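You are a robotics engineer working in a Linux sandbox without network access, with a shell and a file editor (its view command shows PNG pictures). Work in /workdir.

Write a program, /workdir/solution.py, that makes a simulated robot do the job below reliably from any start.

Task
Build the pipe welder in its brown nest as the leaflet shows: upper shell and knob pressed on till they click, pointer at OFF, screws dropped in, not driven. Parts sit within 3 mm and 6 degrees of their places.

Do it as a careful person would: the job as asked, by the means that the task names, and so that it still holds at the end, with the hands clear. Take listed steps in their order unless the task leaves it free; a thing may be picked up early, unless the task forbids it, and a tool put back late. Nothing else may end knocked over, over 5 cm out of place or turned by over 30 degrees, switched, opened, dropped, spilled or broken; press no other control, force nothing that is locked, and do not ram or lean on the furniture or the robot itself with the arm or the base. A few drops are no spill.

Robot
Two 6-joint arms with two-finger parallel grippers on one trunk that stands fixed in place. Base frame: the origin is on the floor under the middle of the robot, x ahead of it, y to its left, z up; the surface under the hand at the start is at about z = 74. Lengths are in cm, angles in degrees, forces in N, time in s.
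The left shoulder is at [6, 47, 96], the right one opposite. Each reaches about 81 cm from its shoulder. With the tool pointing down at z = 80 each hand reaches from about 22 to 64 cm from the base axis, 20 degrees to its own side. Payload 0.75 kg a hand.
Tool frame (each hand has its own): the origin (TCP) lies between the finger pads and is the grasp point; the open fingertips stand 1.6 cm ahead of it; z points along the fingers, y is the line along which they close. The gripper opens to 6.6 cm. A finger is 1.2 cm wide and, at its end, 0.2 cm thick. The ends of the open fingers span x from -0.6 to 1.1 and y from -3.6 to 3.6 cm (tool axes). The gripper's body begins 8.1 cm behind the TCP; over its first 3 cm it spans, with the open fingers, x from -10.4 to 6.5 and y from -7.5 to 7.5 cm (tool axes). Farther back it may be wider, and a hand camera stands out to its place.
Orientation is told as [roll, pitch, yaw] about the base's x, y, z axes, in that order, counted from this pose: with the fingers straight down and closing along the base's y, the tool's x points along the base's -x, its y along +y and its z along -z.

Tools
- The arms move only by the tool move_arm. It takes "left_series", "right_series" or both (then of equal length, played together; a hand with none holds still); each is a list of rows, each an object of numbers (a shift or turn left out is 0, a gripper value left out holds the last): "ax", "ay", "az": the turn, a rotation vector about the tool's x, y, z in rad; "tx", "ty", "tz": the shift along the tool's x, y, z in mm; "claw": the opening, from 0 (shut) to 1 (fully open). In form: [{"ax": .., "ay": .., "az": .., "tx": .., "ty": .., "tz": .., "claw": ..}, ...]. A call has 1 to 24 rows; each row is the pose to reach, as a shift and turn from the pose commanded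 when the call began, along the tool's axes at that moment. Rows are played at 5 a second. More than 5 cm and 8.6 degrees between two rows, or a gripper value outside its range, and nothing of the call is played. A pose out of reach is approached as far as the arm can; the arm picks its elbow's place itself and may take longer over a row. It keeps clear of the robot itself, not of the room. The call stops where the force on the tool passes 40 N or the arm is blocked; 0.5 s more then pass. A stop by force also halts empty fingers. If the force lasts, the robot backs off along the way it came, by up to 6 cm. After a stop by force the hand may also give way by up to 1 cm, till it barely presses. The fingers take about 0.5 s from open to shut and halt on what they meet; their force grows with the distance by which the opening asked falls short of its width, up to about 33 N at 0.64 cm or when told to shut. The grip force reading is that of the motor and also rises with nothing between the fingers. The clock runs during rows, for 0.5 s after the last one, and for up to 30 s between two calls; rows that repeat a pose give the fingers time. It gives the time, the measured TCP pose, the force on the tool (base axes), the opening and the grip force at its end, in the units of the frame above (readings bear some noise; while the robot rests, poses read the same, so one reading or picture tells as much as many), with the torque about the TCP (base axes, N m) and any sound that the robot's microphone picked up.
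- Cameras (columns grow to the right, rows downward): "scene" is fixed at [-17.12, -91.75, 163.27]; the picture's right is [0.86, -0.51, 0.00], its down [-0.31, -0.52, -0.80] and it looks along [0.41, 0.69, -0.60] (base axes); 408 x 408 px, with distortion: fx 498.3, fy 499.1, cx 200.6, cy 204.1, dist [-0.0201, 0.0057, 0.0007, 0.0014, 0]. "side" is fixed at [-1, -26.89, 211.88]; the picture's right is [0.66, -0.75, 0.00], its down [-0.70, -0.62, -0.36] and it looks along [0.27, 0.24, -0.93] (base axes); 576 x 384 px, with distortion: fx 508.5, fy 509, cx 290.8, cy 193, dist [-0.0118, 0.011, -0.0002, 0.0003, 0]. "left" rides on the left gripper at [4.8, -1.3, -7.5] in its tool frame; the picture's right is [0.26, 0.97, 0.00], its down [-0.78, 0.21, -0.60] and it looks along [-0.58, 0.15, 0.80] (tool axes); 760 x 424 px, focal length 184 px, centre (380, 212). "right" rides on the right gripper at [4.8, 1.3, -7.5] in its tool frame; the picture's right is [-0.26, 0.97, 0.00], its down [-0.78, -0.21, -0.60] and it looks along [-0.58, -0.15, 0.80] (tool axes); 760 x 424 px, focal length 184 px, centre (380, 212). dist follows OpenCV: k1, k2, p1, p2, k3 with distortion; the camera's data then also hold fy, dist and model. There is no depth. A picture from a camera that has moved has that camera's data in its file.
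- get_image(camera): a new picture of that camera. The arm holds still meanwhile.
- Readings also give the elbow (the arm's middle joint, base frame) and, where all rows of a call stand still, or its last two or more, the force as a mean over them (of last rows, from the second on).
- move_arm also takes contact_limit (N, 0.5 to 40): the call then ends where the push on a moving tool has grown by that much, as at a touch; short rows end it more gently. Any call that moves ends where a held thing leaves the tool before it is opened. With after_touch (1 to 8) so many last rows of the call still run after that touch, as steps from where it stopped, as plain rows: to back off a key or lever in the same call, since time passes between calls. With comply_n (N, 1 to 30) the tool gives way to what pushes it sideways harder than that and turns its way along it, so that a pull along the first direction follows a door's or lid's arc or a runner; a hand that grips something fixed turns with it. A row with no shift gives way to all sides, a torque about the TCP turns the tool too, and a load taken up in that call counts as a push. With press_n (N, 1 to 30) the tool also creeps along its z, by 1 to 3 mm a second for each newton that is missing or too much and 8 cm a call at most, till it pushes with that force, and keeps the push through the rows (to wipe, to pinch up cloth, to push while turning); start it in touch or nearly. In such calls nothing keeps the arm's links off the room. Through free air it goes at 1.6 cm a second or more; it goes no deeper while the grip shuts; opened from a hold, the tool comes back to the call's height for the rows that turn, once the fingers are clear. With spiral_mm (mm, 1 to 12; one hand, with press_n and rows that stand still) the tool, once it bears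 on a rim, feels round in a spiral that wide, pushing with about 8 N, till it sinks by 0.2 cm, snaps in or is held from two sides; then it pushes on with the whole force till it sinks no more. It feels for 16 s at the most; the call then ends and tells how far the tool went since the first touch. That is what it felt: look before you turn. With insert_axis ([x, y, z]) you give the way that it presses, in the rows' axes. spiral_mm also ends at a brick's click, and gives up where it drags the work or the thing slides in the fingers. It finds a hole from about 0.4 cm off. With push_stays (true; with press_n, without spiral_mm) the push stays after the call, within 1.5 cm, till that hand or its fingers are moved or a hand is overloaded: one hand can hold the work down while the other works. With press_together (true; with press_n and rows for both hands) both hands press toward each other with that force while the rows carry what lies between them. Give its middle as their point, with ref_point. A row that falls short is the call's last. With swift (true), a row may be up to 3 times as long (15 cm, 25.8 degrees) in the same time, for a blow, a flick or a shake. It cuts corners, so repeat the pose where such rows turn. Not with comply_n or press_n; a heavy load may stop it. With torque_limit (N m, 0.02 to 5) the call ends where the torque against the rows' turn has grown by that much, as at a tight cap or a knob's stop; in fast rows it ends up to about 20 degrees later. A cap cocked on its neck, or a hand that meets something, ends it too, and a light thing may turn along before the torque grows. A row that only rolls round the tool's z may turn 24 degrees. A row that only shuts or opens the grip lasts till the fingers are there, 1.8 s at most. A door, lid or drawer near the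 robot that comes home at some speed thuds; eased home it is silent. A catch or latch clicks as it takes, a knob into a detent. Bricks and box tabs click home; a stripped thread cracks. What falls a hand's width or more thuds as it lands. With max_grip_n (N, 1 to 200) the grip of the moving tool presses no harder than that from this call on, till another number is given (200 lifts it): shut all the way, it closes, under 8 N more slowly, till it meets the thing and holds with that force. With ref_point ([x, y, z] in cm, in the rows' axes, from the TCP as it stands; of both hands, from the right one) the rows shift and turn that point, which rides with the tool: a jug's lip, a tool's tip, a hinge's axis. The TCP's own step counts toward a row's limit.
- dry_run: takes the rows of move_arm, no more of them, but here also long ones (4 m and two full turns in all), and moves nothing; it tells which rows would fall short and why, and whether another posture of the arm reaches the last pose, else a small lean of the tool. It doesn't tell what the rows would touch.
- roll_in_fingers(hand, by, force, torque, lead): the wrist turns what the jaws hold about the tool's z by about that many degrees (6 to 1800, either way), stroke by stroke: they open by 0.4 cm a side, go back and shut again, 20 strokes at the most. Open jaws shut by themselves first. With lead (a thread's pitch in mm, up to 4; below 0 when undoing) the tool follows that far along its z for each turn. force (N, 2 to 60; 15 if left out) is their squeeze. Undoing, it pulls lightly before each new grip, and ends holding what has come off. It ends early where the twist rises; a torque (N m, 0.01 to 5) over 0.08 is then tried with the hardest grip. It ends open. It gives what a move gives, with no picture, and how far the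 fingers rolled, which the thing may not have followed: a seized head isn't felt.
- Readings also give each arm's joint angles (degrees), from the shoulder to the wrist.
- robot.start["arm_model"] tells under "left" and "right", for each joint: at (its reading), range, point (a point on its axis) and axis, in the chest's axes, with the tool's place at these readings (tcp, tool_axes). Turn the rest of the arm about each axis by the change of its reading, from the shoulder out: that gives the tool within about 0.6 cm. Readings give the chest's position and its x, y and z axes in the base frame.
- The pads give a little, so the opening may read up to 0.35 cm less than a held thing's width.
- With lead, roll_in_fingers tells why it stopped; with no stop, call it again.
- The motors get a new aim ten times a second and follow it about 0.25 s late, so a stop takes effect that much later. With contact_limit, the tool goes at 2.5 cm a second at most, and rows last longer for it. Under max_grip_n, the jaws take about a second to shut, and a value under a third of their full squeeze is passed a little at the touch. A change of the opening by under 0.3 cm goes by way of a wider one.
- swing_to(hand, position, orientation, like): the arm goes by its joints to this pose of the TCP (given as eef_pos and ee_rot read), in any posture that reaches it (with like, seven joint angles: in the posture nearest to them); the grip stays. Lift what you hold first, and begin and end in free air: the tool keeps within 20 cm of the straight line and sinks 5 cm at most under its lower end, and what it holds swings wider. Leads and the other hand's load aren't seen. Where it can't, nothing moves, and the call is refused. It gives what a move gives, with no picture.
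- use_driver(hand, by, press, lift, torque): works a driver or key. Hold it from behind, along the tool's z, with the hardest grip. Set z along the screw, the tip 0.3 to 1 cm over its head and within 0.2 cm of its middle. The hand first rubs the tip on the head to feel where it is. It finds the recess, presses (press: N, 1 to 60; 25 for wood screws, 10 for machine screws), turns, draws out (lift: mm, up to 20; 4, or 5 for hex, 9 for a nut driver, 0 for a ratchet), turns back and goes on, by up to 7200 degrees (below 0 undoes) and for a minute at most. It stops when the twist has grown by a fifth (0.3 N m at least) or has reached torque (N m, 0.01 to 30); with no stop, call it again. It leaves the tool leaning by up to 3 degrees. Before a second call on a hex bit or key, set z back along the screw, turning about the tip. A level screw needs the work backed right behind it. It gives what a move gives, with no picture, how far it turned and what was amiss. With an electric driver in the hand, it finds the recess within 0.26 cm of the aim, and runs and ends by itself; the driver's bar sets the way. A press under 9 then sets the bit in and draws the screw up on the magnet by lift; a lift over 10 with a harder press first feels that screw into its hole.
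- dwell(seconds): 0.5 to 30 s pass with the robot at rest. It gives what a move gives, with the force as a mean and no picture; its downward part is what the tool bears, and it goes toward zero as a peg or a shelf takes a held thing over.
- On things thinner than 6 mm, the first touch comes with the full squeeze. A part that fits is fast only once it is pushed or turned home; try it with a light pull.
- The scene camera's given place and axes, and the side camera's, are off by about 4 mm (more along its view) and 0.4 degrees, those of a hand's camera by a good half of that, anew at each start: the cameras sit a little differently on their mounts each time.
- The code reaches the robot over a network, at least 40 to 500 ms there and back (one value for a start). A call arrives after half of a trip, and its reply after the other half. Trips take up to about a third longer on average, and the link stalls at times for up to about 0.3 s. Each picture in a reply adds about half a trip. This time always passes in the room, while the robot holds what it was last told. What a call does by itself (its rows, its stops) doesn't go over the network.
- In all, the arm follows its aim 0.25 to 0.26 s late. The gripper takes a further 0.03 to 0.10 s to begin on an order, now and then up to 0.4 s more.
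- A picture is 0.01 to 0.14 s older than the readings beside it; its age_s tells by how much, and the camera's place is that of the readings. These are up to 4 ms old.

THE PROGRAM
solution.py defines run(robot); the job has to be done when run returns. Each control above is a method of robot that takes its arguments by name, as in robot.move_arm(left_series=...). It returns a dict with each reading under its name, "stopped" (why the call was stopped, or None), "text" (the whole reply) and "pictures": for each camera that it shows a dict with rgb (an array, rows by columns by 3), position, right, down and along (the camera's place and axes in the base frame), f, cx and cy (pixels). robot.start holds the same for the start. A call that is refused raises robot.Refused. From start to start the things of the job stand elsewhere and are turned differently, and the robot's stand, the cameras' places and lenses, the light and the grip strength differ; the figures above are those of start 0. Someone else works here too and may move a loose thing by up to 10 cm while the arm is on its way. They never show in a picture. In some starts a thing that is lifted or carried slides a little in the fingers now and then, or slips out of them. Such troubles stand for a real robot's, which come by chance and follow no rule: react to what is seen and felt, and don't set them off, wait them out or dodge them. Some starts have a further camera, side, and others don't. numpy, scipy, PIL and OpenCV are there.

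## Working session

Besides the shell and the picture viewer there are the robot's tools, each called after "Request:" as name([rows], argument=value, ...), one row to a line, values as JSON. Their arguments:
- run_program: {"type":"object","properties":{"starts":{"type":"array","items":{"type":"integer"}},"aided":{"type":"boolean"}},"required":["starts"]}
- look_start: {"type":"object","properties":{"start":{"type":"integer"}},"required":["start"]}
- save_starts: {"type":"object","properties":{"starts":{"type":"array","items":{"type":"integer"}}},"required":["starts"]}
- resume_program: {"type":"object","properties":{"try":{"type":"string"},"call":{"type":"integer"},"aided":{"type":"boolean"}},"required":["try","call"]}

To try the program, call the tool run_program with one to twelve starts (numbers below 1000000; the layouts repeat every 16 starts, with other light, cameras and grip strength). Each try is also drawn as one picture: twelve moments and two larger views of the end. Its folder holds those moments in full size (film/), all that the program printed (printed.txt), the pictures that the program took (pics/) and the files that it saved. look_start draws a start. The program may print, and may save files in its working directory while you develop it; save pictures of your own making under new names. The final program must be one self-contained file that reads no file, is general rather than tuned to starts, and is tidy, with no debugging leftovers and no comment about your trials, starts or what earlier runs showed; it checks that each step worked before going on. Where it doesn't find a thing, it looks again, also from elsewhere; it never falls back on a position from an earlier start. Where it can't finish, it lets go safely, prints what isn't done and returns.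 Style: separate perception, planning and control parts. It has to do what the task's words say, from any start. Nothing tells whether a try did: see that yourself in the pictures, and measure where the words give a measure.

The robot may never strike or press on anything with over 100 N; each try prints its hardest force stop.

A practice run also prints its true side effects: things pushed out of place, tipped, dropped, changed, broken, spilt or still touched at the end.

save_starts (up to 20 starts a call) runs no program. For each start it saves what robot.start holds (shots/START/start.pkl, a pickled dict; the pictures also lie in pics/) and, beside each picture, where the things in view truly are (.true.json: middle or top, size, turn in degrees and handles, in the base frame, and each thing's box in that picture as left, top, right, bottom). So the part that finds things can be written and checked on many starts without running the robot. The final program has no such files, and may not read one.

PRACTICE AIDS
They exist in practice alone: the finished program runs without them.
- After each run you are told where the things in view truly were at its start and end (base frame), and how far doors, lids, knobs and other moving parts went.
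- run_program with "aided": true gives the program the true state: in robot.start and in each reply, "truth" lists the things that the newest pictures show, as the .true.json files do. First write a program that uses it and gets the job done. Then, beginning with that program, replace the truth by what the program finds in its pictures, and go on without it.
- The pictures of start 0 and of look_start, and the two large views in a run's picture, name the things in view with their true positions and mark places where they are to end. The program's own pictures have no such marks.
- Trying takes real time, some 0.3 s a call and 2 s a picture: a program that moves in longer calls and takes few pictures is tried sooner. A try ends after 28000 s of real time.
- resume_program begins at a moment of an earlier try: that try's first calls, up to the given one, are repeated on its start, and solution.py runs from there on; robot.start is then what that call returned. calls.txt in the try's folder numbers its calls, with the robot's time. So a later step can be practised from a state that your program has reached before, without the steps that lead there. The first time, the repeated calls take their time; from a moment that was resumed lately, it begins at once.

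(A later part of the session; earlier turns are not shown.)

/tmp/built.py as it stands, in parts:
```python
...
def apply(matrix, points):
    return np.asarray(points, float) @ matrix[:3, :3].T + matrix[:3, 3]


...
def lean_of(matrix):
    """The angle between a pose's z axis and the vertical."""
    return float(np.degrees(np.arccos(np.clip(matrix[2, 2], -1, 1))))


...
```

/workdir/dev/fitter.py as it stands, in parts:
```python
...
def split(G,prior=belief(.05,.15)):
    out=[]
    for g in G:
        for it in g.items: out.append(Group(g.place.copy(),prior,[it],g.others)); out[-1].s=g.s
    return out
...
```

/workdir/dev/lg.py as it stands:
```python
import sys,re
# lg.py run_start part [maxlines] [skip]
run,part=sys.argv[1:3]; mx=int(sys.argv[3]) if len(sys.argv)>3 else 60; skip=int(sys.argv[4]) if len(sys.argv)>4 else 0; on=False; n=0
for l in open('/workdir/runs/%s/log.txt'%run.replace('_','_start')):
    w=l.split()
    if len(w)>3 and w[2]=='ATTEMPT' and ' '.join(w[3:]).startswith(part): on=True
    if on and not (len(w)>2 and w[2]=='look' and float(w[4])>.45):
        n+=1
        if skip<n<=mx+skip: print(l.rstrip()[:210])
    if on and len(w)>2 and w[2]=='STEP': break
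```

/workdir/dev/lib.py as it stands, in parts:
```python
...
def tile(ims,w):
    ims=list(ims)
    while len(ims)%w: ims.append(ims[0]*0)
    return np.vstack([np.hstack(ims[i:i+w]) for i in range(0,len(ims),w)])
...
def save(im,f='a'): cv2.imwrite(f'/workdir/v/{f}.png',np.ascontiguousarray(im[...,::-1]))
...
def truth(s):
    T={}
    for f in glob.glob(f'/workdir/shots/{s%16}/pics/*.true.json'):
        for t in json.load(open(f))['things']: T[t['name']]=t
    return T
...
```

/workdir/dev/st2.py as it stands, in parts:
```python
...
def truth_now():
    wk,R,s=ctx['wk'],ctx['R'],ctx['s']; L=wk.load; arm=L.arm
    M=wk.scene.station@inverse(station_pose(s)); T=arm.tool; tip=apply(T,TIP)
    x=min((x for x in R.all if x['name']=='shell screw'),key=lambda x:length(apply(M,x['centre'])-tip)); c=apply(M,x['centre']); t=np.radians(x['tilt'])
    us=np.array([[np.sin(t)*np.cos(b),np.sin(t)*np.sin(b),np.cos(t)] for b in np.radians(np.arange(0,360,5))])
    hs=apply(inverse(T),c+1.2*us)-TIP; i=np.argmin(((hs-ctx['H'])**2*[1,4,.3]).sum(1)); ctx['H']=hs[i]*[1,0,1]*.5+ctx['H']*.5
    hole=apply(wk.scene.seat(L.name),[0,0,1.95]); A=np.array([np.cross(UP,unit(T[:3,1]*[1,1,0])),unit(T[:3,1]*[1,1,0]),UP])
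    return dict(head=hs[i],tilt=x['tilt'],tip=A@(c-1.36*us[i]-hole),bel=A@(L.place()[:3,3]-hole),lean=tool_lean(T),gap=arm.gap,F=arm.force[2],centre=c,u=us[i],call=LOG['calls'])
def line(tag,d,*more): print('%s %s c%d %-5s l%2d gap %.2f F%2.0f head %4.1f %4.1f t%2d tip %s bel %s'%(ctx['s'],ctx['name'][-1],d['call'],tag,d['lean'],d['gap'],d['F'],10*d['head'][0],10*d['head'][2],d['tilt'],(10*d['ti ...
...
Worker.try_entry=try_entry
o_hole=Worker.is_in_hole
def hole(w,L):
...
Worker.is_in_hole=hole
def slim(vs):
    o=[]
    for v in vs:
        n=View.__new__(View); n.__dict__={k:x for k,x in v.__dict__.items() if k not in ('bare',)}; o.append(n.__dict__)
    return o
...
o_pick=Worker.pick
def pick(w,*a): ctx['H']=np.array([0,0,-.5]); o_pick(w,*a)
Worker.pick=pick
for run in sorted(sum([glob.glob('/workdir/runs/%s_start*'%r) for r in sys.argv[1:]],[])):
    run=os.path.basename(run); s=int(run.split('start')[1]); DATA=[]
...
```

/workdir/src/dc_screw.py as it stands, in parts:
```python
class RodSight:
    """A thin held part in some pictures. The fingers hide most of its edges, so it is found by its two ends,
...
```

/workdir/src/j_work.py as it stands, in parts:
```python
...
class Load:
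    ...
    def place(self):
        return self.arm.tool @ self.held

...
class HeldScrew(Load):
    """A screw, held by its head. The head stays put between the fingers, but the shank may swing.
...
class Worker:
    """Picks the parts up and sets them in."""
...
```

```bash
cd /workdir/dev; python - <<'EOF'
s=open('st2.py').read()
a=s.index('o_hole=Worker.is_in_hole'); b=s.index('def slim')
s=s[:a]+'''o_hole=HeldScrew.is_in_hole
def hole(L,view,h):
    r=o_hole(L,view,h); d=truth_now(); S=ctx['S']; line(' hole',d,r,S.end.round(2),round(S.clarity,1)); return r
HeldScrew.is_in_hole=hole
o_ref=HeldScrew._refine_by_ends
def ref(L,view):
    o_ref(L,view)
    if len(L.views)==2:
        d=truth_now(); S=ctx['S']; hb=apply(L.held,RodSight.HEAD)-TIP
        line(' rod',d,'err',(10*(d['bel']-d['tip'])).round(1),'belhead %.1f %.1f'%(10*hb[0],10*hb[2]),'t%.0f'%lean_of(L.place()),S.end.round(2),round(S.clarity,1))
HeldScrew._refine_by_ends=ref
'''+s[b:]
s=s.replace("np.array([0,0,-.5])","np.array([-.27,0,-.6])")
s=s.replace("'/workdir/runs/%s_start*'%r","'/workdir/runs/%s*'%(r.replace('_','_start') if '_' in r else r+'_start')")
open('st2.py','w').write(s)
EOF
grep -h "grip screw" ../runs/029_start*/log.txt | awk '{printf "%s/%s ", $6,$7}'; echo; (SRC=/workdir/bak/src_029 timeout 500 python st2.py 029_45 029_46 029_47 029_48 029_44 029_49 > /tmp/s2a.txt 2>&1 &  SRC=/workdir/bak/src_029 timeout 500 python st2.py 029_54 029_55 029_50 029_51 029_52 029_53 > /tmp/s2b.txt 2>&1; wait); grep "^45 1" /tmp/s2a.txt | head -32;  grep "^54 1" /tmp/s2b.txt | head -24
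```

```text
0.43/15.10 0.49/17.80 0.49/17.50 0.49/18.20 0.50/12.10 0.46/10.20 0.43/27.80 0.46/11.70 0.44/14.10 0.44/14.20 0.41/10.90 0.41/32.10 0.48/14.40 0.50/14.80 0.47/15.60 0.45/15.20 0.45/14.60 0.45/15.20 0.45/15.10 0.48/16.60 0.32/30.80 0.44/13.60 0.40/16.10 0.44/13.60 0.44/15.70 0.44/14.00 0.44/16.60 0.44/13.90 0.44/16.90 0.44/11.40 0.44/10.40 0.41/32.80 0.37/8.40 0.48/11.90 0.47/17.80 0.46/17.30 0.46/18.10 0.42/33.30 0.46/17.20 0.44/14.40 0.45/14.20 0.45/14.50 0.43/11.00 0.43/11.70 0.43/13.00 0.43/14.70 0.43/11.00 0.43/11.60 0.43/11.10 0.50/10.70 0.42/24.70 0.48/9.70 0.45/24.80 0.48/10.70 
45 1 c568  rod  l 0 gap 0.50 F 2 head -6.4 -7.4 t 5 tip [-3.4 -0.4 12. ] bel [-1.7 -0.1 13. ] err [1.7 0.3 0.9] belhead -5.4 -8.4 t3 [0.   0.16] 0.5
45 1 c574 no    l 0 gap 0.50 F 7 head -6.6 -7.6 t 3 tip [-0.8  0.5 -1. ] bel [ 0.1  0.5 -0.3]
45 1 c578  rod  l 0 gap 0.50 F-3 head -7.4 -10.1 t 6 tip [-2.   0.6 22. ] bel [-0.1  1.9 20.4] err [ 1.9  1.3 -1.6] belhead -5.4 -8.3 t9 [0.39 0.1 ] 0.6
45 1 c583 no    l 2 gap 0.50 F 6 head -7.2 -8.0 t 2 tip [ 1.3 -4.1 -1.1] bel [ 1.3 -1.1 -1.3]
45 1 c587  rod  l 2 gap 0.50 F-3 head -6.9 -8.7 t 2 tip [-2.2 -5.1 24.9] bel [-3.2 -3.8 24. ] err [-0.9  1.3 -1. ] belhead -5.4 -7.6 t4 [-0.24  0.08] 0.8
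45 1 c594 no    l 0 gap 0.50 F 7 head -6.5 -8.2 t 2 tip [ 1.1 -2.2 -1.1] bel [-0.5 -1.5 -1.3]
45 1 c598  rod  l 0 gap 0.50 F-4 head -6.5 -9.0 t 2 tip [-1.2 -2.9 20.9] bel [-2.5  0.3 20.1] err [-1.4  3.2 -0.8] belhead -5.4 -7.8 t10 [0.29 0.06] 0.5
45 1 c604 no    l 3 gap 0.50 F 6 head -6.3 -8.3 t 2 tip [ 2.8 -4.2 -1.1] bel [ 1.4 -1.1 -1.3]
45 1 c608  rod  l 3 gap 0.50 F-3 head -6.2 -8.8 t 2 tip [-1.3 -5.4 26.9] bel [-1.9 -4.8 26.1] err [-0.6  0.6 -0.9] belhead -5.4 -7.9 t2 [-0.29 -0.09] 0.8
45 1 c613 no    l 0 gap 0.50 F 5 head -6.5 -8.4 t 5 tip [ 2.9 -1.  -1. ] bel [ 0.7 -0.7 -1.4]
45 1 c617  rod  l 0 gap 0.50 F-3 head -5.7 -9.3 t 5 tip [-0.6 -1.5 25.1] bel [-1.  -1.9 23.8] err [-0.4 -0.4 -1.3] belhead -5.4 -8.0 t3 [ 0.03 -0.24] 0.6
45 1 c623 no    l 0 gap 0.50 F 6 head -3.4 -8.7 t 9 tip [-2.5  0.8 -0.8] bel [-0.1 -0.  -1.6]
45 1 c627  rod  l 0 gap 0.50 F-4 head -2.1 -8.8 t 9 tip [-5.  -0.2 24.2] bel [-1.2 -0.6 23.5] err [ 3.7 -0.5 -0.7] belhead -5.4 -8.1 t7 [ 0.  -0.2] 1.0
45 1 c633 no    l 0 gap 0.50 F 5 head -3.1 -8.5 t 8 tip [-1.3  0.1 -0.8] bel [ 2.9  0.3 -1.2]
45 1 c637  rod  l 0 gap 0.50 F-3 head -3.5 -9.0 t 8 tip [-4.1  0.4 21.2] bel [ 0.6 -0.6 20.4] err [ 4.7 -1.  -0.8] belhead -5.4 -8.2 t7 [-0.02 -0.03] 1.2
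45 1 c643 no    l 1 gap 0.50 F 6 head -3.2 -8.8 t 8 tip [-2.1 -1.  -0.8] bel [ 2.3 -0.7 -1.4]
45 1 c647  rod  l 1 gap 0.50 F-4 head -4.6 -9.7 t 7 tip [-4.3 -2.8 25.2] bel [ 0.5 -3.5 23.8] err [ 4.8 -0.7 -1.4] belhead -5.4 -8.3 t6 [-0.05  0.02] 1.2
45 1 c653 no    l 0 gap 0.50 F 5 head -2.5 -8.5 t 9 tip [-6.2 -0.3 -0.7] bel [-1.9 -0.4 -1.1]
45 1 c657  rod  l 0 gap 0.50 F-5 head -3.6 -8.8 t 8 tip [-8.5  0.6 23.2] bel [-3.6 -1.1 22.7] err [ 4.8 -1.7 -0.5] belhead -5.4 -8.3 t8 [ 0.   -0.05] 1.1
45 1 c662 no    l 1 gap 0.50 F 5 head -2.4 -8.9 t10 tip [-2.   0.2 -0.7] bel [ 2.3 -0.7 -1.4]
45 1 c666  rod  l 1 gap 0.50 F-3 head -2.1 -9.6 t11 tip [-3.7 -1.  22.2] bel [ 1.7 -1.3 20.8] err [ 5.4 -0.2 -1.3] belhead -5.4 -8.3 t9 [ 0.05 -0.08] 1.1
45 1 c671 no    l 4 gap 0.50 F 5 head -3.5 -9.1 t 9 tip [-0.9  0.3 -0.9] bel [ 3.7 -1.3 -1.6]
45 1 c675  rod  l 4 gap 0.50 F-5 head -4.1 -9.1 t 6 tip [-0.8 -0.5 21. ] bel [ 2.1 -2.  20.3] err [ 2.8 -1.5 -0.7] belhead -5.4 -8.4 t4 [-0.05  0.09] 1.2
45 1 c682 no    l 1 gap 0.50 F 5 head -3.0 -8.8 t 9 tip [-5.8  2.1 -0.9] bel [-1.4  1.1 -1.4]
45 1 c686  rod  l 1 gap 0.50 F-4 head -3.2 -9.6 t 8 tip [-7.5  1.9 24.1] bel [-3.2  0.3 23. ] err [ 4.3 -1.6 -1.1] belhead -5.4 -8.4 t8 [ 0.   -0.04] 1.0
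45 1 c691 no    l 2 gap 0.50 F 7 head -3.2 -9.1 t 9 tip [-0.3  2.5 -0.8] bel [ 3.3 -0.2 -1.5]
45 1 c695  rod  l 3 gap 0.50 F-3 head -3.3 -9.0 t 7 tip [-3.2  0.2 25. ] bel [ 0.  -1.  24.5] err [ 3.2 -1.2 -0.5] belhead -5.4 -8.5 t6 [0.   0.02] 1.1
45 1 c703 IN    l 1 gap 0.50 F 2 head -2.2 -9.2 t10 tip [-6.1 -0.9 -2.9] bel [-1.9 -1.4 -3.7]
45 1 c706  hole l 1 gap 0.50 F 2 head -1.8 -8.8 t12 tip [-6.6 -0.9 -5.8] bel [-1.9 -1.5 -6.3] True [-0.15 -0.08] 1.3
54 1 c581  rod  l24 gap 0.45 F 2 head -1.1 -6.6 t 4 tip [ 0.8 -0.6 13. ] bel [-0.7 -1.8 12.6] err [-1.6 -1.3 -0.4] belhead -1.0 -6.3 t1 [-0.05 -0.02] 1.2
54 1 c587 no    l24 gap 0.45 F 6 head -0.5 -6.6 t 7 tip [ 2.   0.6 -0.9] bel [-1.9 -0.2 -0.9]
54 1 c591  rod  l24 gap 0.45 F-3 head -0.9 -6.5 t 7 tip [ 2.   0.6 17.1] bel [ 0.1  0.3 17. ] err [-1.9 -0.3 -0. ] belhead -1.1 -6.6 t3 [ 0.05 -0.1 ] 1.0
54 1 c596 no    l24 gap 0.45 F 5 head -0.9 -6.6 t10 tip [ 2.1  2.  -0.8] bel [-0.9  0.5 -1. ]
54 1 c600  rod  l24 gap 0.45 F-3 head -0.7 -6.6 t 9 tip [ 2.4  1.  17.1] bel [ 0.7 -0.1 17.2] err [-1.7 -1.   0.1] belhead -1.2 -6.6 t6 [ 0.03 -0.07] 1.1
54 1 c607 no    l24 gap 0.45 F 5 head -0.4 -6.8 t13 tip [ 3.4  0.6 -0.7] bel [-0.8  0.3 -1. ]
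54 1 c611  rod  l24 gap 0.45 F-4 head -1.2 -6.5 t12 tip [ 1.7  1.6 17.2] bel [-0.  0. 17.] err [-1.8 -1.6 -0.2] belhead -1.2 -6.7 t7 [ 0.03 -0.06] 1.0
54 1 c616 no    l25 gap 0.45 F 5 head -0.6 -6.8 t13 tip [ 3.2  1.6 -0.7] bel [ 0.1 -0.6 -1. ]
54 1 c620  rod  l25 gap 0.45 F-4 head -0.9 -6.9 t12 tip [ 2.7 -0.4 17.2] bel [ 0.6 -1.2 16.9] err [-2.1 -0.9 -0.3] belhead -1.3 -6.8 t8 [ 0.02 -0.04] 1.1
54 1 c629 no    l27 gap 0.45 F 6 head -1.4 -7.0 t18 tip [ 3.6  0.4 -0.4] bel [-1.5 -0.2 -1.5]
54 1 c633  rod  l27 gap 0.45 F-4 head -1.2 -7.1 t17 tip [ 1.1  0.3 22.5] bel [-1.7 -0.2 21.9] err [-2.8 -0.4 -0.7] belhead -1.4 -7.0 t11 [ 0.08 -0.13] 0.8
54 1 c641 no    l32 gap 0.45 F 6 head -0.7 -7.1 t17 tip [ 5.2 -0.9 -0.5] bel [-0.1 -1.4 -1.1]
54 1 c645  rod  l32 gap 0.45 F-5 head -1.2 -6.7 t18 tip [ 5.9 -1.6 15.6] bel [ 2.2 -2.3 15.1] err [-3.6 -0.7 -0.5] belhead -1.4 -7.0 t10 [ 0.   -0.11] 0.6
54 1 c652 no    l35 gap 0.45 F 5 head -1.2 -6.6 t17 tip [ 5.8  2.3 -0.4] bel [ 1.1  0.9 -0.9]
54 1 c656  rod  l37 gap 0.45 F-4 head -1.1 -6.5 t17 tip [ 2.8  1.7 20.6] bel [-1.2  0.9 20.3] err [-4.  -0.9 -0.3] belhead -1.5 -7.1 t7 [ 0.05 -0.09] 0.6
54 1 c661 no    l38 gap 0.45 F 5 head -1.2 -7.2 t20 tip [ 6.7  0.2 -0.2] bel [ 0.5 -1.  -1.5]
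54 1 c665  rod  l38 gap 0.45 F-3 head -1.1 -7.0 t20 tip [ 6.8 -2.8 16.8] bel [ 1.4 -2.8 15.9] err [-5.4 -0.  -0.9] belhead -1.5 -7.1 t8 [ 0.  -0.1] 0.5
54 1 c673 no    l40 gap 0.45 F 5 head -1.2 -7.1 t22 tip [ 7.4  1.7 -0. ] bel [ 0.4  0.1 -1.4]
54 1 c677  rod  l40 gap 0.45 F-3 head -0.8 -6.5 t23 tip [ 8.1  0.4 16.1] bel [ 3.3 -0.2 15.6] err [-4.8 -0.6 -0.4] belhead -1.6 -7.2 t12 [ 0.05 -0.14] 0.8
54 1 c679  rod  l45 gap 0.45 F 3 head -1.0 -6.9 t17 tip [ 5.5 -0.3 12.6] bel [ 2.4 -1.3 12.5] err [-3.1 -0.9 -0.1] belhead -1.6 -7.2 t10 [-0.03 -0.06] 1.0
54 1 c687 no    l49 gap 0.45 F 6 head -0.8 -7.8 t17 tip [ 5.4  2.4 -0.4] bel [ 0.   0.5 -1.1]
54 1 c691  rod  l50 gap 0.45 F-4 head -1.4 -7.4 t16 tip [ 1.4  2.  22.4] bel [-4.2  3.  21.7] err [-5.6  1.1 -0.8] belhead -1.6 -7.2 t6 [0.14 0.05] 0.8
54 1 c699 no    l48 gap 0.45 F 5 head -0.8 -7.5 t21 tip [ 8.6  0.8 -0.2] bel [ 1.4  0.4 -1.3]
54 1 c703  rod  l49 gap 0.45 F-3 head -0.6 -7.0 t20 tip [ 6.  -0.6 18.8] bel [-1.2 -0.2 18.3] err [-7.2  0.4 -0.5] belhead -1.7 -7.3 t5 [-0.07  0.  ] 1.1
```

```bash
cd /workdir/dev; cat /tmp/s2a.txt /tmp/s2b.txt | awk '{k=$1" "$2} /rod/ && !(k in seen){seen[k]=1; line[k]=$0; order[++n]=k} ($4=="no"||$4=="IN"){c[k]++; if(c[k]==1){f[k]=$4; t=$0; sub(/.*t *[0-9]+ tip/,"",t); first[k]=t}} END{for(i=1;i<=n;i++){k=order[i]; l=line[k]; sub(/c[0-9]+ +rod/,"",l); sub(/gap.*head /," ",l); s=line[k]; h=s; sub(/.*F.. head/,"",h); sub(/tip.*/,"",h); e=s; sub(/.*err/,"",e); le=s; sub(/.*rod +/,"",le); sub(/gap.*/,"",le); print k, le, h, "err" e, "|", f[k], first[k], c[k]}}' | sed 's/  */ /g' | sort -t'l' -k2,2n | cut -c1-150; python - <<'EOF'
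from lib import *
t=[x for x in truth(0).values() if x['name']=='shell screw']; print(t)
EOF
```

```text
45 1 l 0 -6.4 -7.4 t 5 err [1.7 0.3 0.9] belhead -5.4 -8.4 t3 [0. 0.16] 0.5 | no [-0.8 0.5 -1. ] bel [ 0.1 0.5 -0.3] 14
46 5 l 0 -3.7 -7.5 t 2 err [0.6 1.6 1.2] belhead -3.9 -8.7 t1 [ 0.03 -0.05] 0.9 | IN [ 1.6 0.2 -5. ] bel [ 1.6 1.6 -4.6] 9
51 1 l 0 -3.5 -7.8 t 3 err [ 0.9 -1.2 0.3] belhead -3.8 -8.1 t2 [ 0.08 -0.07] 0.9 | no [ 0.5 1.6 -0.9] bel [ 0.5 -0. -0.8] 2
44 5 l 7 -4.2 -7.0 t 0 err [0.4 0.9 0.6] belhead -4.3 -7.7 t1 [ 0. -0.03] 1.1 | IN [-1.1 0.7 -5.1] bel [-0.4 0.7 -4.1] 1
45 2 l 7 -4.1 -3.5 t 2 err [ 1. -2. 0.3] belhead -2.2 -4.1 t2 [-0.05 0.08] 0.9 | IN [ 1.1 0.5 -4. ] bel [ 1.7 -1.2 -3.7] 14
49 5 l 7 -4.5 -7.5 t 3 err [ 1.7 -0.1 0.1] belhead -4.1 -7.8 t1 [-0.05 0.02] 1.1 | IN [-1.8 1. -5. ] bel [ 0.1 0.5 -4.5] 1
45 3 l 8 -3.8 -5.2 t 1 err [ 1.9 -0.1 1.6] belhead -2.6 -7.0 t1 [ 0.02 -0.01] 1.0 | IN [ 0.4 0. -6. ] bel [ 2.5 -0.7 -4.2] 20
46 4 l 8 -6.1 -7.7 t 1 err [1.1 1.4 0.9] belhead -4.4 -8.8 t3 [0.12 0.07] 0.8 | no [ 1. -0.8 -1. ] bel [ 0.8 0.7 -0.5] 27
49 4 l 8 -2.3 -4.8 t 0 err [1.7 0.3 1.3] belhead -2.0 -6.1 t3 [ 0. -0.11] 1.2 | no [-1.3 -0.2 -1.1] bel [ 0.9 -0.5 -0.4] 3
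50 4 l 8 -6.8 -7.5 t 3 err [ 1.3 -2.8 2. ] belhead -6.1 -9.5 t7 [-0.28 0.15] 0.7 | no [-1.9 2.3 -1.1] bel [-0.8 -1.2 -0. ] 4
50 5 l 8 -2.8 -6.9 t 2 err [ 1.5 -0.7 1.7] belhead -3.1 -8.6 t2 [-0.1 -0.07] 0.5 | no [-2.1 1. -1.1] bel [-1.4 0.4 0.1] 2
51 2 l 8 -0.4 -4.1 t 5 err [-2.4 -2.9 -0. ] belhead -1.1 -4.1 t3 [-0.02 0.09] 0.8 | IN [ 2.7 0.4 -4.1] bel [ 0.4 -1.6 -4. ] 1
54 4 l 8 -3.8 -9.6 t 2 err [-0.7 0.8 0.5] belhead -4.8 -9.9 t2 [0.07 0.05] 0.9 | IN [ 0.8 -0.9 -5.1] bel [-0.1 0.4 -4. ] 12
54 5 l 8 -2.7 -6.8 t 3 err [-0.5 -0.6 0.7] belhead -3.1 -7.4 t3 [0.02 0.1 ] 1.1 | IN [-0.1 -0.2 -3.1] bel [-0.5 0.1 -3. ] 1
44 3 l15 -4.2 -8.5 t 2 err [-0.2 -0. 0.8] belhead -4.7 -9.2 t2 [-0.05 0.06] 0.9 | no [ 1.6 -0.9 -1.2] bel [ 0.3 -0.2 -0.5] 2
44 4 l15 -4.2 -7.6 t 4 err [-0.1 0.5 0.6] belhead -4.9 -8.1 t3 [0.02 0.1 ] 0.8 | no [ 1.3 -1.1 -1.1] bel [ 0.8 -0.1 -0.5] 11
46 3 l15 -6.9 -9.4 t 2 err [ 0. -0.8 0. ] belhead -6.5 -9.5 t2 [0.05 0.09] 0.8 | no [ 0.2 2.6 -1.1] bel [-0.2 1.7 -0.7] 4
50 3 l15 -3.0 -7.7 t 3 err [-0.1 0.8 0.6] belhead -3.8 -8.1 t1 [0. 0.04] 0.8 | IN [ 2. -0.6 -5.1] bel [-0.2 0.4 -3.9] 1
51 4 l15 -3.3 -8.1 t 5 err [ 1.9 -2. -0.5] belhead -3.0 -7.8 t1 [-0.02 -0.02] 0.7 | IN [-1. 1. -3.] bel [ 0.5 -0.9 -3.4] 1
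45 4 l16 -4.4 -7.8 t 1 err [ 1.1 -1. 0.7] belhead -3.4 -8.8 t1 [-0.05 0.02] 1.1 | IN [ 1. 1. -4.1] bel [ 2.1 -0.2 -3.2] 16
49 3 l16 -5.7 -10.0 t 1 err [-1.2 1.1 -0.7] belhead -5.6 -9.2 t4 [0.09 0.1 ] 0.9 | no [ 1.2 -0.2 -1.1] bel [-0.8 0.9 -1.3] 3
54 3 l16 -4.7 -6.2 t 0 err [ 0.9 -0. 2.3] belhead -4.9 -8.6 t1 [ 0.02 -0.04] 1.3 | no [-0.8 -0.2 -1.1] bel [-0.6 1.4 0.2] 4
44 2 l23 -4.0 -6.3 t 5 err [0.2 0.8 1.4] belhead -4.2 -7.7 t5 [0.04 0.17] 1.0 | no [ 1.5 -1.3 -0.9] bel [ 1.5 -0.4 -0.2] 2
47 5 l23 -1.7 -9.2 t 2 err [-1.7 -1.6 0.2] belhead -2.3 -9.1 t2 [-0.02 0.06] 1.0 | no [-0.1 1.4 -0.9] bel [-0.8 0.2 -0.6] 6
48 5 l23 -3.6 -6.9 t 1 err [-1.1 -1.2 -0.2] belhead -4.0 -6.5 t1 [0. 0.04] 1.0 | no [ 1.2 1. -0.9] bel [-0. 0. -0.7] 12
50 1 l23 -1.1 -6.7 t 2 err [-0.5 -1.4 0. ] belhead -1.6 -6.5 t1 [ 0.07 -0. ] 0.5 | IN [ 0.8 0.1 -3. ] bel [ 0.5 -1.3 -3.2] 1
50 2 l23 -1.0 -6.7 t 1 err [-0.6 -1.6 0.3] belhead -1.7 -6.8 t0 [0.02 0. ] 0.8 | IN [ 1. 0.4 -5.1] bel [ 0.3 -1.1 -5.1] 1
51 5 l23 -3.0 -8.0 t 2 err [ 0.3 -0.8 0.6] belhead -2.9 -8.7 t2 [0.35 0.19] 0.2 | IN [-0.2 1.1 -4.7] bel [ 0.5 0.2 -4.6] 1
46 1 l24 -2.7 -7.2 t 2 err [ 0. 1.1 -1.1] belhead -1.4 -6.5 t2 [0. 0.11] 0.4 | no [ 0.1 -0.7 -0.9] bel [ 0.3 0.6 -1.6] 2
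46 2 l24 -4.2 -7.3 t 4 err [ 1.8 1.9 -0.4] belhead -2.9 -7.4 t1 [0.02 0.04] 0.8 | no [ 1.4 0.4 -0.9] bel [ 0.2 0.7 -1.2] 2
47 1 l24 -2.2 -6.4 t 1 err [-0.4 -1. 1. ] belhead -2.4 -7.4 t1 [-0.02 0.03] 0.9 | IN [ 0.8 -0.1 -3.9] bel [ 0.8 -1. -3.5] 1
47 2 l24 -2.5 -8.3 t 1 err [-1.2 0.5 1.1] belhead -4.0 -8.9 t0 [ 0. -0.01] 0.9 | no [ 0.6 -0.8 -1. ] bel [-0. -0.7 -0.2] 2
48 1 l24 -2.7 -6.5 t 4 err [-0.9 -0.2 -0.3] belhead -2.1 -6.5 t3 [0.12 0.03] 0.7 | no [ 0.2 1.1 -1. ] bel [-0.3 1.1 -0.7] 5
48 2 l24 -6.7 -11.0 t 5 err [-2.9 -0.4 -2.7] belhead -5.6 -8.1 t11 [-0.02 0.36] 0.7 | 
49 1 l24 -0.3 -3.2 t 1 err [-0.2 -2. 1.9] belhead -0.6 -5.1 t2 [-0.1 0.03] 1.1 | IN [ 0.2 -0.3 -4. ] bel [ 0.4 -1.8 -3.8] 1
49 2 l24 -0.7 -5.5 t 1 err [-0. -1.5 0.7] belhead -1.1 -6.1 t0 [ 0. -0.03] 1.3 | IN [-1.1 0.1 -5. ] bel [-0.8 -1. -4.2] 1
52 2 l24 -2.0 -7.3 t 9 err [ 2.7 -1.8 0.3] belhead -3.0 -7.5 t2 [-0.07 0.04] 0.6 | no [-4.3 3.3 -0.8] bel [-1.6 0.9 -0.5] 7
53 3 l24 0.3 -6.3 t 1 err [-0.9 -0.4 1.9] belhead -0.8 -8.0 t0 [-0.02 0.01] 0.8 | no [ 0.7 0.7 -1.1] bel [-1.1 1.5 0.3] 18
54 1 l24 -1.1 -6.6 t 4 err [-1.6 -1.3 -0.4] belhead -1.0 -6.3 t1 [-0.05 -0.02] 1.2 | no [ 2. 0.6 -0.9] bel [-1.9 -0.2 -0.9] 19
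54 2 l24 -1.3 -6.8 t 2 err [-1.2 -0.4 -0.2] belhead -2.1 -6.3 t2 [-0.03 -0.06] 1.2 | no [-0.7 1.4 -0.9] bel [-2.4 0.6 -0.5] 5
55 1 l24 -1.8 -4.9 t 3 err [0. 0.7 0. ] belhead -0.4 -5.6 t1 [0. 0.03] 1.2 | IN [ 1.5 -0.3 -4.8] bel [ 1.6 -0.1 -5.3] 1
55 2 l24 0.4 -4.8 t 1 err [ 0. 0.9 -0.7] belhead 1.4 -4.4 t1 [0. 0.04] 1.2 | no [ 1.1 -1.8 -0.8] bel [ 1.2 -0.6 -1.1] 2
55 5 l24 -1.4 -8.1 t 2 err [-1.8 -1. -0.6] belhead -1.8 -7.2 t2 [0.02 0.05] 1.2 | no [ 0.4 -1.3 -1. ] bel [-1.9 -0.2 -0.8] 6
47 3 l31 -0.4 -4.2 t 1 err [-0.8 -0.9 0.8] belhead -0.2 -5.1 t3 [-0.02 0.09] 1.1 | IN [ 5.1 2. -4.1] bel [ 4.5 1.7 -4. ] 9
47 4 l31 -3.5 -8.5 t 1 err [-2.7 -1. -0.3] belhead -4.4 -7.6 t4 [-0.07 0.13] 1.0 | no [ 1.1 1.9 -1. ] bel [-1.7 1.8 -0.9] 4
52 3 l31 -2.8 -8.3 t 4 err [-2.4 -1.8 -1.3] belhead -2.1 -7.3 t3 [-0.05 0.1 ] 0.7 | no [ 1.9 0.6 -1.1] bel [-1.3 -0. -1.1] 3
55 3 l31 -6.9 -4.4 t 4 err [ 3.4 -2.2 1.7] belhead -5.4 -7.4 t4 [-0.12 0.06] 1.3 | no [-4.1 -1. -0.9] bel [ 0.9 -0.8 -0.7] 3
48 3 l32 -2.0 -7.1 t 2 err [-0.8 -1.7 -0.3] belhead -1.9 -6.8 t1 [-0.02 0.03] 0.9 | no [ 0.6 1.5 -1.2] bel [-0.3 -0.6 -0.8] 6
48 4 l32 0.1 -6.2 t 2 err [-1.4 0.7 0.8] belhead -0.8 -6.7 t1 [0.02 0. ] 0.8 | no [-0.1 -2.5 -1.1] bel [-1.9 -1.2 -0.7] 2
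55 4 l32 -2.6 -6.1 t 1 err [-2.4 0.9 0.7] belhead -3.2 -6.5 t5 [0.05 0.12] 1.0 | no [ 1.6 -1.7 -1.1] bel [-0.6 -0.6 -0.4] 8
[]
```

```bash
cd /workdir; grep -h "near screw" runs/029_start5[0-4]/log.txt | awk '{printf "%s%s%s/%s ", $7,","$8",",$9,$10}'; echo; grep -h "near screw" runs/026_start4[0-3]/log.txt | awk '{printf "%s%s%s/%s ", $7,","$8",",$9,$10}'; echo; grep "^46 5" /tmp/s2a.txt | grep -v rod | head -12; grep "^45 3" /tmp/s2a.txt | grep -v rod | head -8;  grep "^54 4" /tmp/s2b.txt | grep -v rod | head -6; python dev/lg.py 029_46 "screw 5" 14 | grep -v " look \|measure" | cut -c1-150; python dev/lg.py 029_50 "screw 4" 10 | cut -c1-150
```

```text
[0.03,0.04,0.05]/2.20 [0.05,-0.03,0.09]/1.80 [-0.13,-0.02,-0.27]/1.70 [0.07,0.05,0.11]/2.30 [0.05,0.06,0.10]/1.70 [-0.01,0.04,-0.01]/0.80 [-0.11,0.20,-0.30]/2.70 [-0.00,-0.06,0.00]/1.70 [0.03,-0.06,0.06]/1.70 [-0.04,0.17,-0.20]/1.20 [-0.18,0.14,-0.33]/1.30 [0.00,0.14,0.17]/3.90 [-0.08,0.13,0.23]/2.60 [-0.15,-0.08,0.20]/0.80 [0.02,0.02,-0.01]/5.10 [-0.03,-0.01,-0.03]/2.10 [0.00,-0.04,0.02]/2.30 [-0.04,0.01,-0.12]/2.30 [0.05,0.13,0.27]/2.30 [-0.03,0.02,0.11]/1.80 
[0.15,-0.00,0.21]/1.30 [-0.14,-0.14,-0.50]/2.00 [-0.23,-0.12,-0.14]/2.30 [0.07,-0.01,-0.10]/1.40 [0.01,-0.07,0.12]/1.60 [-0.05,-0.14,-0.27]/2.40 [-0.03,-0.01,0.14]/2.60 [0.19,0.04,0.13]/2.50 [-0.06,-0.08,-0.08]/2.30 [-0.03,0.09,0.07]/1.90 [0.02,0.02,0.02]/2.50 [-0.22,-0.06,-0.06]/1.20 [-0.02,0.05,-0.05]/2.40 [-0.06,-0.04,-0.15]/2.20 [-0.02,0.04,-0.07]/2.40 [0.00,0.02,0.04]/3.00 [-0.04,-0.06,0.24]/1.80 [0.05,0.07,0.16]/2.70 [-0.03,0.01,-0.02]/2.00 [-0.07,-0.03,-0.27]/2.90 [0.09,0.07,0.07]/2.00 [0.11,0.01,-0.03]/2.30 [-0.18,-0.04,-0.16]/2.20 
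46 5 c1224 IN    l 0 gap 0.48 F 2 head -3.7 -8.3 t 2 tip [ 1.6  0.2 -5. ] bel [ 1.6  1.6 -4.6]
46 5 c1226  hole l 0 gap 0.48 F 2 head -3.8 -8.3 t 2 tip [ 1.4  0.2 -6. ] bel [ 1.9  1.6 -5.6] False [-0.33 -0.19] 1.2
46 5 c1236 no    l 0 gap 0.48 F 7 head -4.0 -8.2 t 9 tip [-1.2  1.7 -0.9] bel [ 1.2  1.4 -0.7]
46 5 c1245 no    l 0 gap 0.48 F 6 head -3.6 -8.1 t10 tip [-0.7  3.2 -0.9] bel [ 1.3  1.5 -0.7]
46 5 c1254 no    l 2 gap 0.48 F 6 head -3.2 -7.8 t11 tip [-1.8  2.5 -0.8] bel [-0.2  0.9 -0.4]
46 5 c1263 no    l 4 gap 0.48 F 7 head -3.4 -8.2 t11 tip [-2.4  2.5 -0.8] bel [-1.  -0.  -0.8]
46 5 c1271 no    l 6 gap 0.48 F 7 head -4.0 -8.2 t11 tip [-2.8  2.2 -0.8] bel [-0.6  0.1 -0.7]
46 5 c1281 no    l 6 gap 0.48 F 6 head -3.5 -8.1 t12 tip [-5.1  2.3 -0.8] bel [-3.2  1.4 -0.7]
46 5 c1289 no    l 7 gap 0.48 F 6 head -3.5 -8.3 t11 tip [-3.2  3.  -0.8] bel [-1.8  1.  -0.9]
46 5 c1298 no    l 8 gap 0.48 F 7 head -3.4 -8.5 t12 tip [ 0.5  3.1 -0.7] bel [ 2.3  0.9 -1.1]
45 3 c924 IN    l 7 gap 0.50 F 2 head -4.3 -4.9 t 1 tip [ 0.4  0.  -6. ] bel [ 2.5 -0.7 -4.2]
45 3 c926  hole l 7 gap 0.50 F 2 head -4.1 -5.3 t 1 tip [ 0.4  0.  -7. ] bel [ 2.3 -0.6 -5.5] False [ 0.27 -0.01] 0.9
45 3 c935 no    l 8 gap 0.50 F 6 head -4.3 -4.9 t 2 tip [-0.7 -0.4 -1.1] bel [-0.6 -1.4 -0.3]
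45 3 c944 IN    l 8 gap 0.50 F 2 head -3.9 -5.4 t 4 tip [ 0.7 -0.2 -5.1] bel [ 1.7 -0.9 -4.7]
45 3 c946  hole l 8 gap 0.50 F 3 head -3.8 -5.8 t 4 tip [ 0.9  0.1 -7.1] bel [ 1.4 -1.1 -7.1] False [ 0.3  -0.19] 1.2
45 3 c955 no    l 6 gap 0.50 F 5 head -4.1 -5.2 t 7 tip [ 1.6  1.3 -1. ] bel [ 2.9  0.  -0.6]
45 3 c965 no    l 5 gap 0.50 F 5 head -4.1 -5.4 t 7 tip [-2.2  2.9 -1. ] bel [-1.2 -0.3 -0.8]
45 3 c976 IN    l 2 gap 0.50 F 1 head -4.2 -5.1 t 8 tip [-0.7  1.5 -4. ] bel [ 0.9 -0.  -3.5]
54 4 c968 IN    l 8 gap 0.45 F 2 head -3.9 -9.0 t 2 tip [ 0.8 -0.9 -5.1] bel [-0.1  0.4 -4. ]
54 4 c970  hole l 8 gap 0.45 F 2 head -4.3 -9.8 t 2 tip [-0.1  0.2 -6.1] bel [-0.7  0.3 -5.9] False [-0.39 -0.17] 1.5
54 4 c979 IN    l 8 gap 0.45 F 2 head -4.6 -9.0 t 3 tip [ 0.2 -0.6 -5.1] bel [ 0.1 -0.1 -4.2]
54 4 c981  hole l 8 gap 0.45 F 1 head -4.3 -8.7 t 3 tip [ 0.2 -0.7 -7.1] bel [-0.3  0.  -5.8] False [-0.38 -0.2 ] 1.5
54 4 c988 no    l 8 gap 0.45 F 5 head -3.5 -8.9 t 6 tip [-2.2  3.3 -1. ] bel [-2.4 -0.3 -0.3]
54 4 c996 no    l 7 gap 0.43 F 5 head -4.1 -8.8 t 5 tip [ 0.7  3.8 -1. ] bel [ 0.6  0.6 -0.5]
1671 c1205 ATTEMPT screw 5 0
1671 c1205 PLAN screw 5 right 0.55 0 0 True 3.63
1683 c1211 near screw 5 2.35 [0.02 0.07 0.10] 2.60
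1686 c1213 grip screw 5 0.48 14.40 3.60
1690 c1217 rod 0.48 [0.03 -0.05] 0.89 0.07 #224
1699 c1224 TRY screw 5 IN (0.7 -1.5 -4.5 F2)
1700 c1226 hole [-0.33 -0.19] 1.22 0.48 (0.9 -1.7 -5.5 F2) #225
1703 c1230 rod 0.48 [-0.25 0.24] 0.61 1.51 #227
1712 c1236 TRY screw 5 no (0.3 -1.1 -0.4 F7)
1714 c1240 rod 0.48 [0.04 0.09] 0.60 6.03 #229
1139 c702 ATTEMPT screw 4 0
1139 c702 PLAN screw 4 right 0.55 8 0 True 8.21
1144 c704 measure screw 4 0.57 41 [0.1 -0.1 0.0|0.0 0.0 0.0] #132
1152 c708 near screw 4 2.35 [0.07 0.05 0.11] 2.30
1154 c710 grip screw 4 0.37 8.40 3.10
1159 c714 measure upper shell 0.71 184 [-0.0 -0.5 -0.0|-0.0 -0.0 -0.1] #133
1159 c714 rod 0.37 [-0.28 0.15] 0.68 0.10 #134
1167 c719 TRY screw 4 no (-0.1 0.9 0.7 F7)
1170 c723 measure upper shell 0.56 242 [0.0 0.2 0.0|0.0 -0.0 -0.0] #135
1170 c723 rod 0.37 [0.30 0.08] 0.50 7.34 #136
```

```bash
cd /workdir/dev; python - <<'EOF'
from lib import *
ims=[]
for run,nums in (('46',(224,225,227,229)),('50',(134,136))):
    ims+=[cv2.imread('/workdir/runs/029_start%s/fits/%03d.jpg'%(run,n))[...,::-1] for n in nums]
for run in ('45','54'):
    L=[l for l in open('/workdir/runs/029_start%s/log.txt'%run) if ' hole ' in l]
    L=[l for l in L if abs(float(l.split('[')[1].split()[0]))>.22][:3]
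    ims+=[cv2.imread('/workdir/runs/029_start%s/fits/%03d.jpg'%(run,int(l.split('#')[1])))[...,::-1] for l in L]
save(tile([cv2.resize(i,(300,300)) for i in ims],4))
EOF
```

```text
(no output)
```

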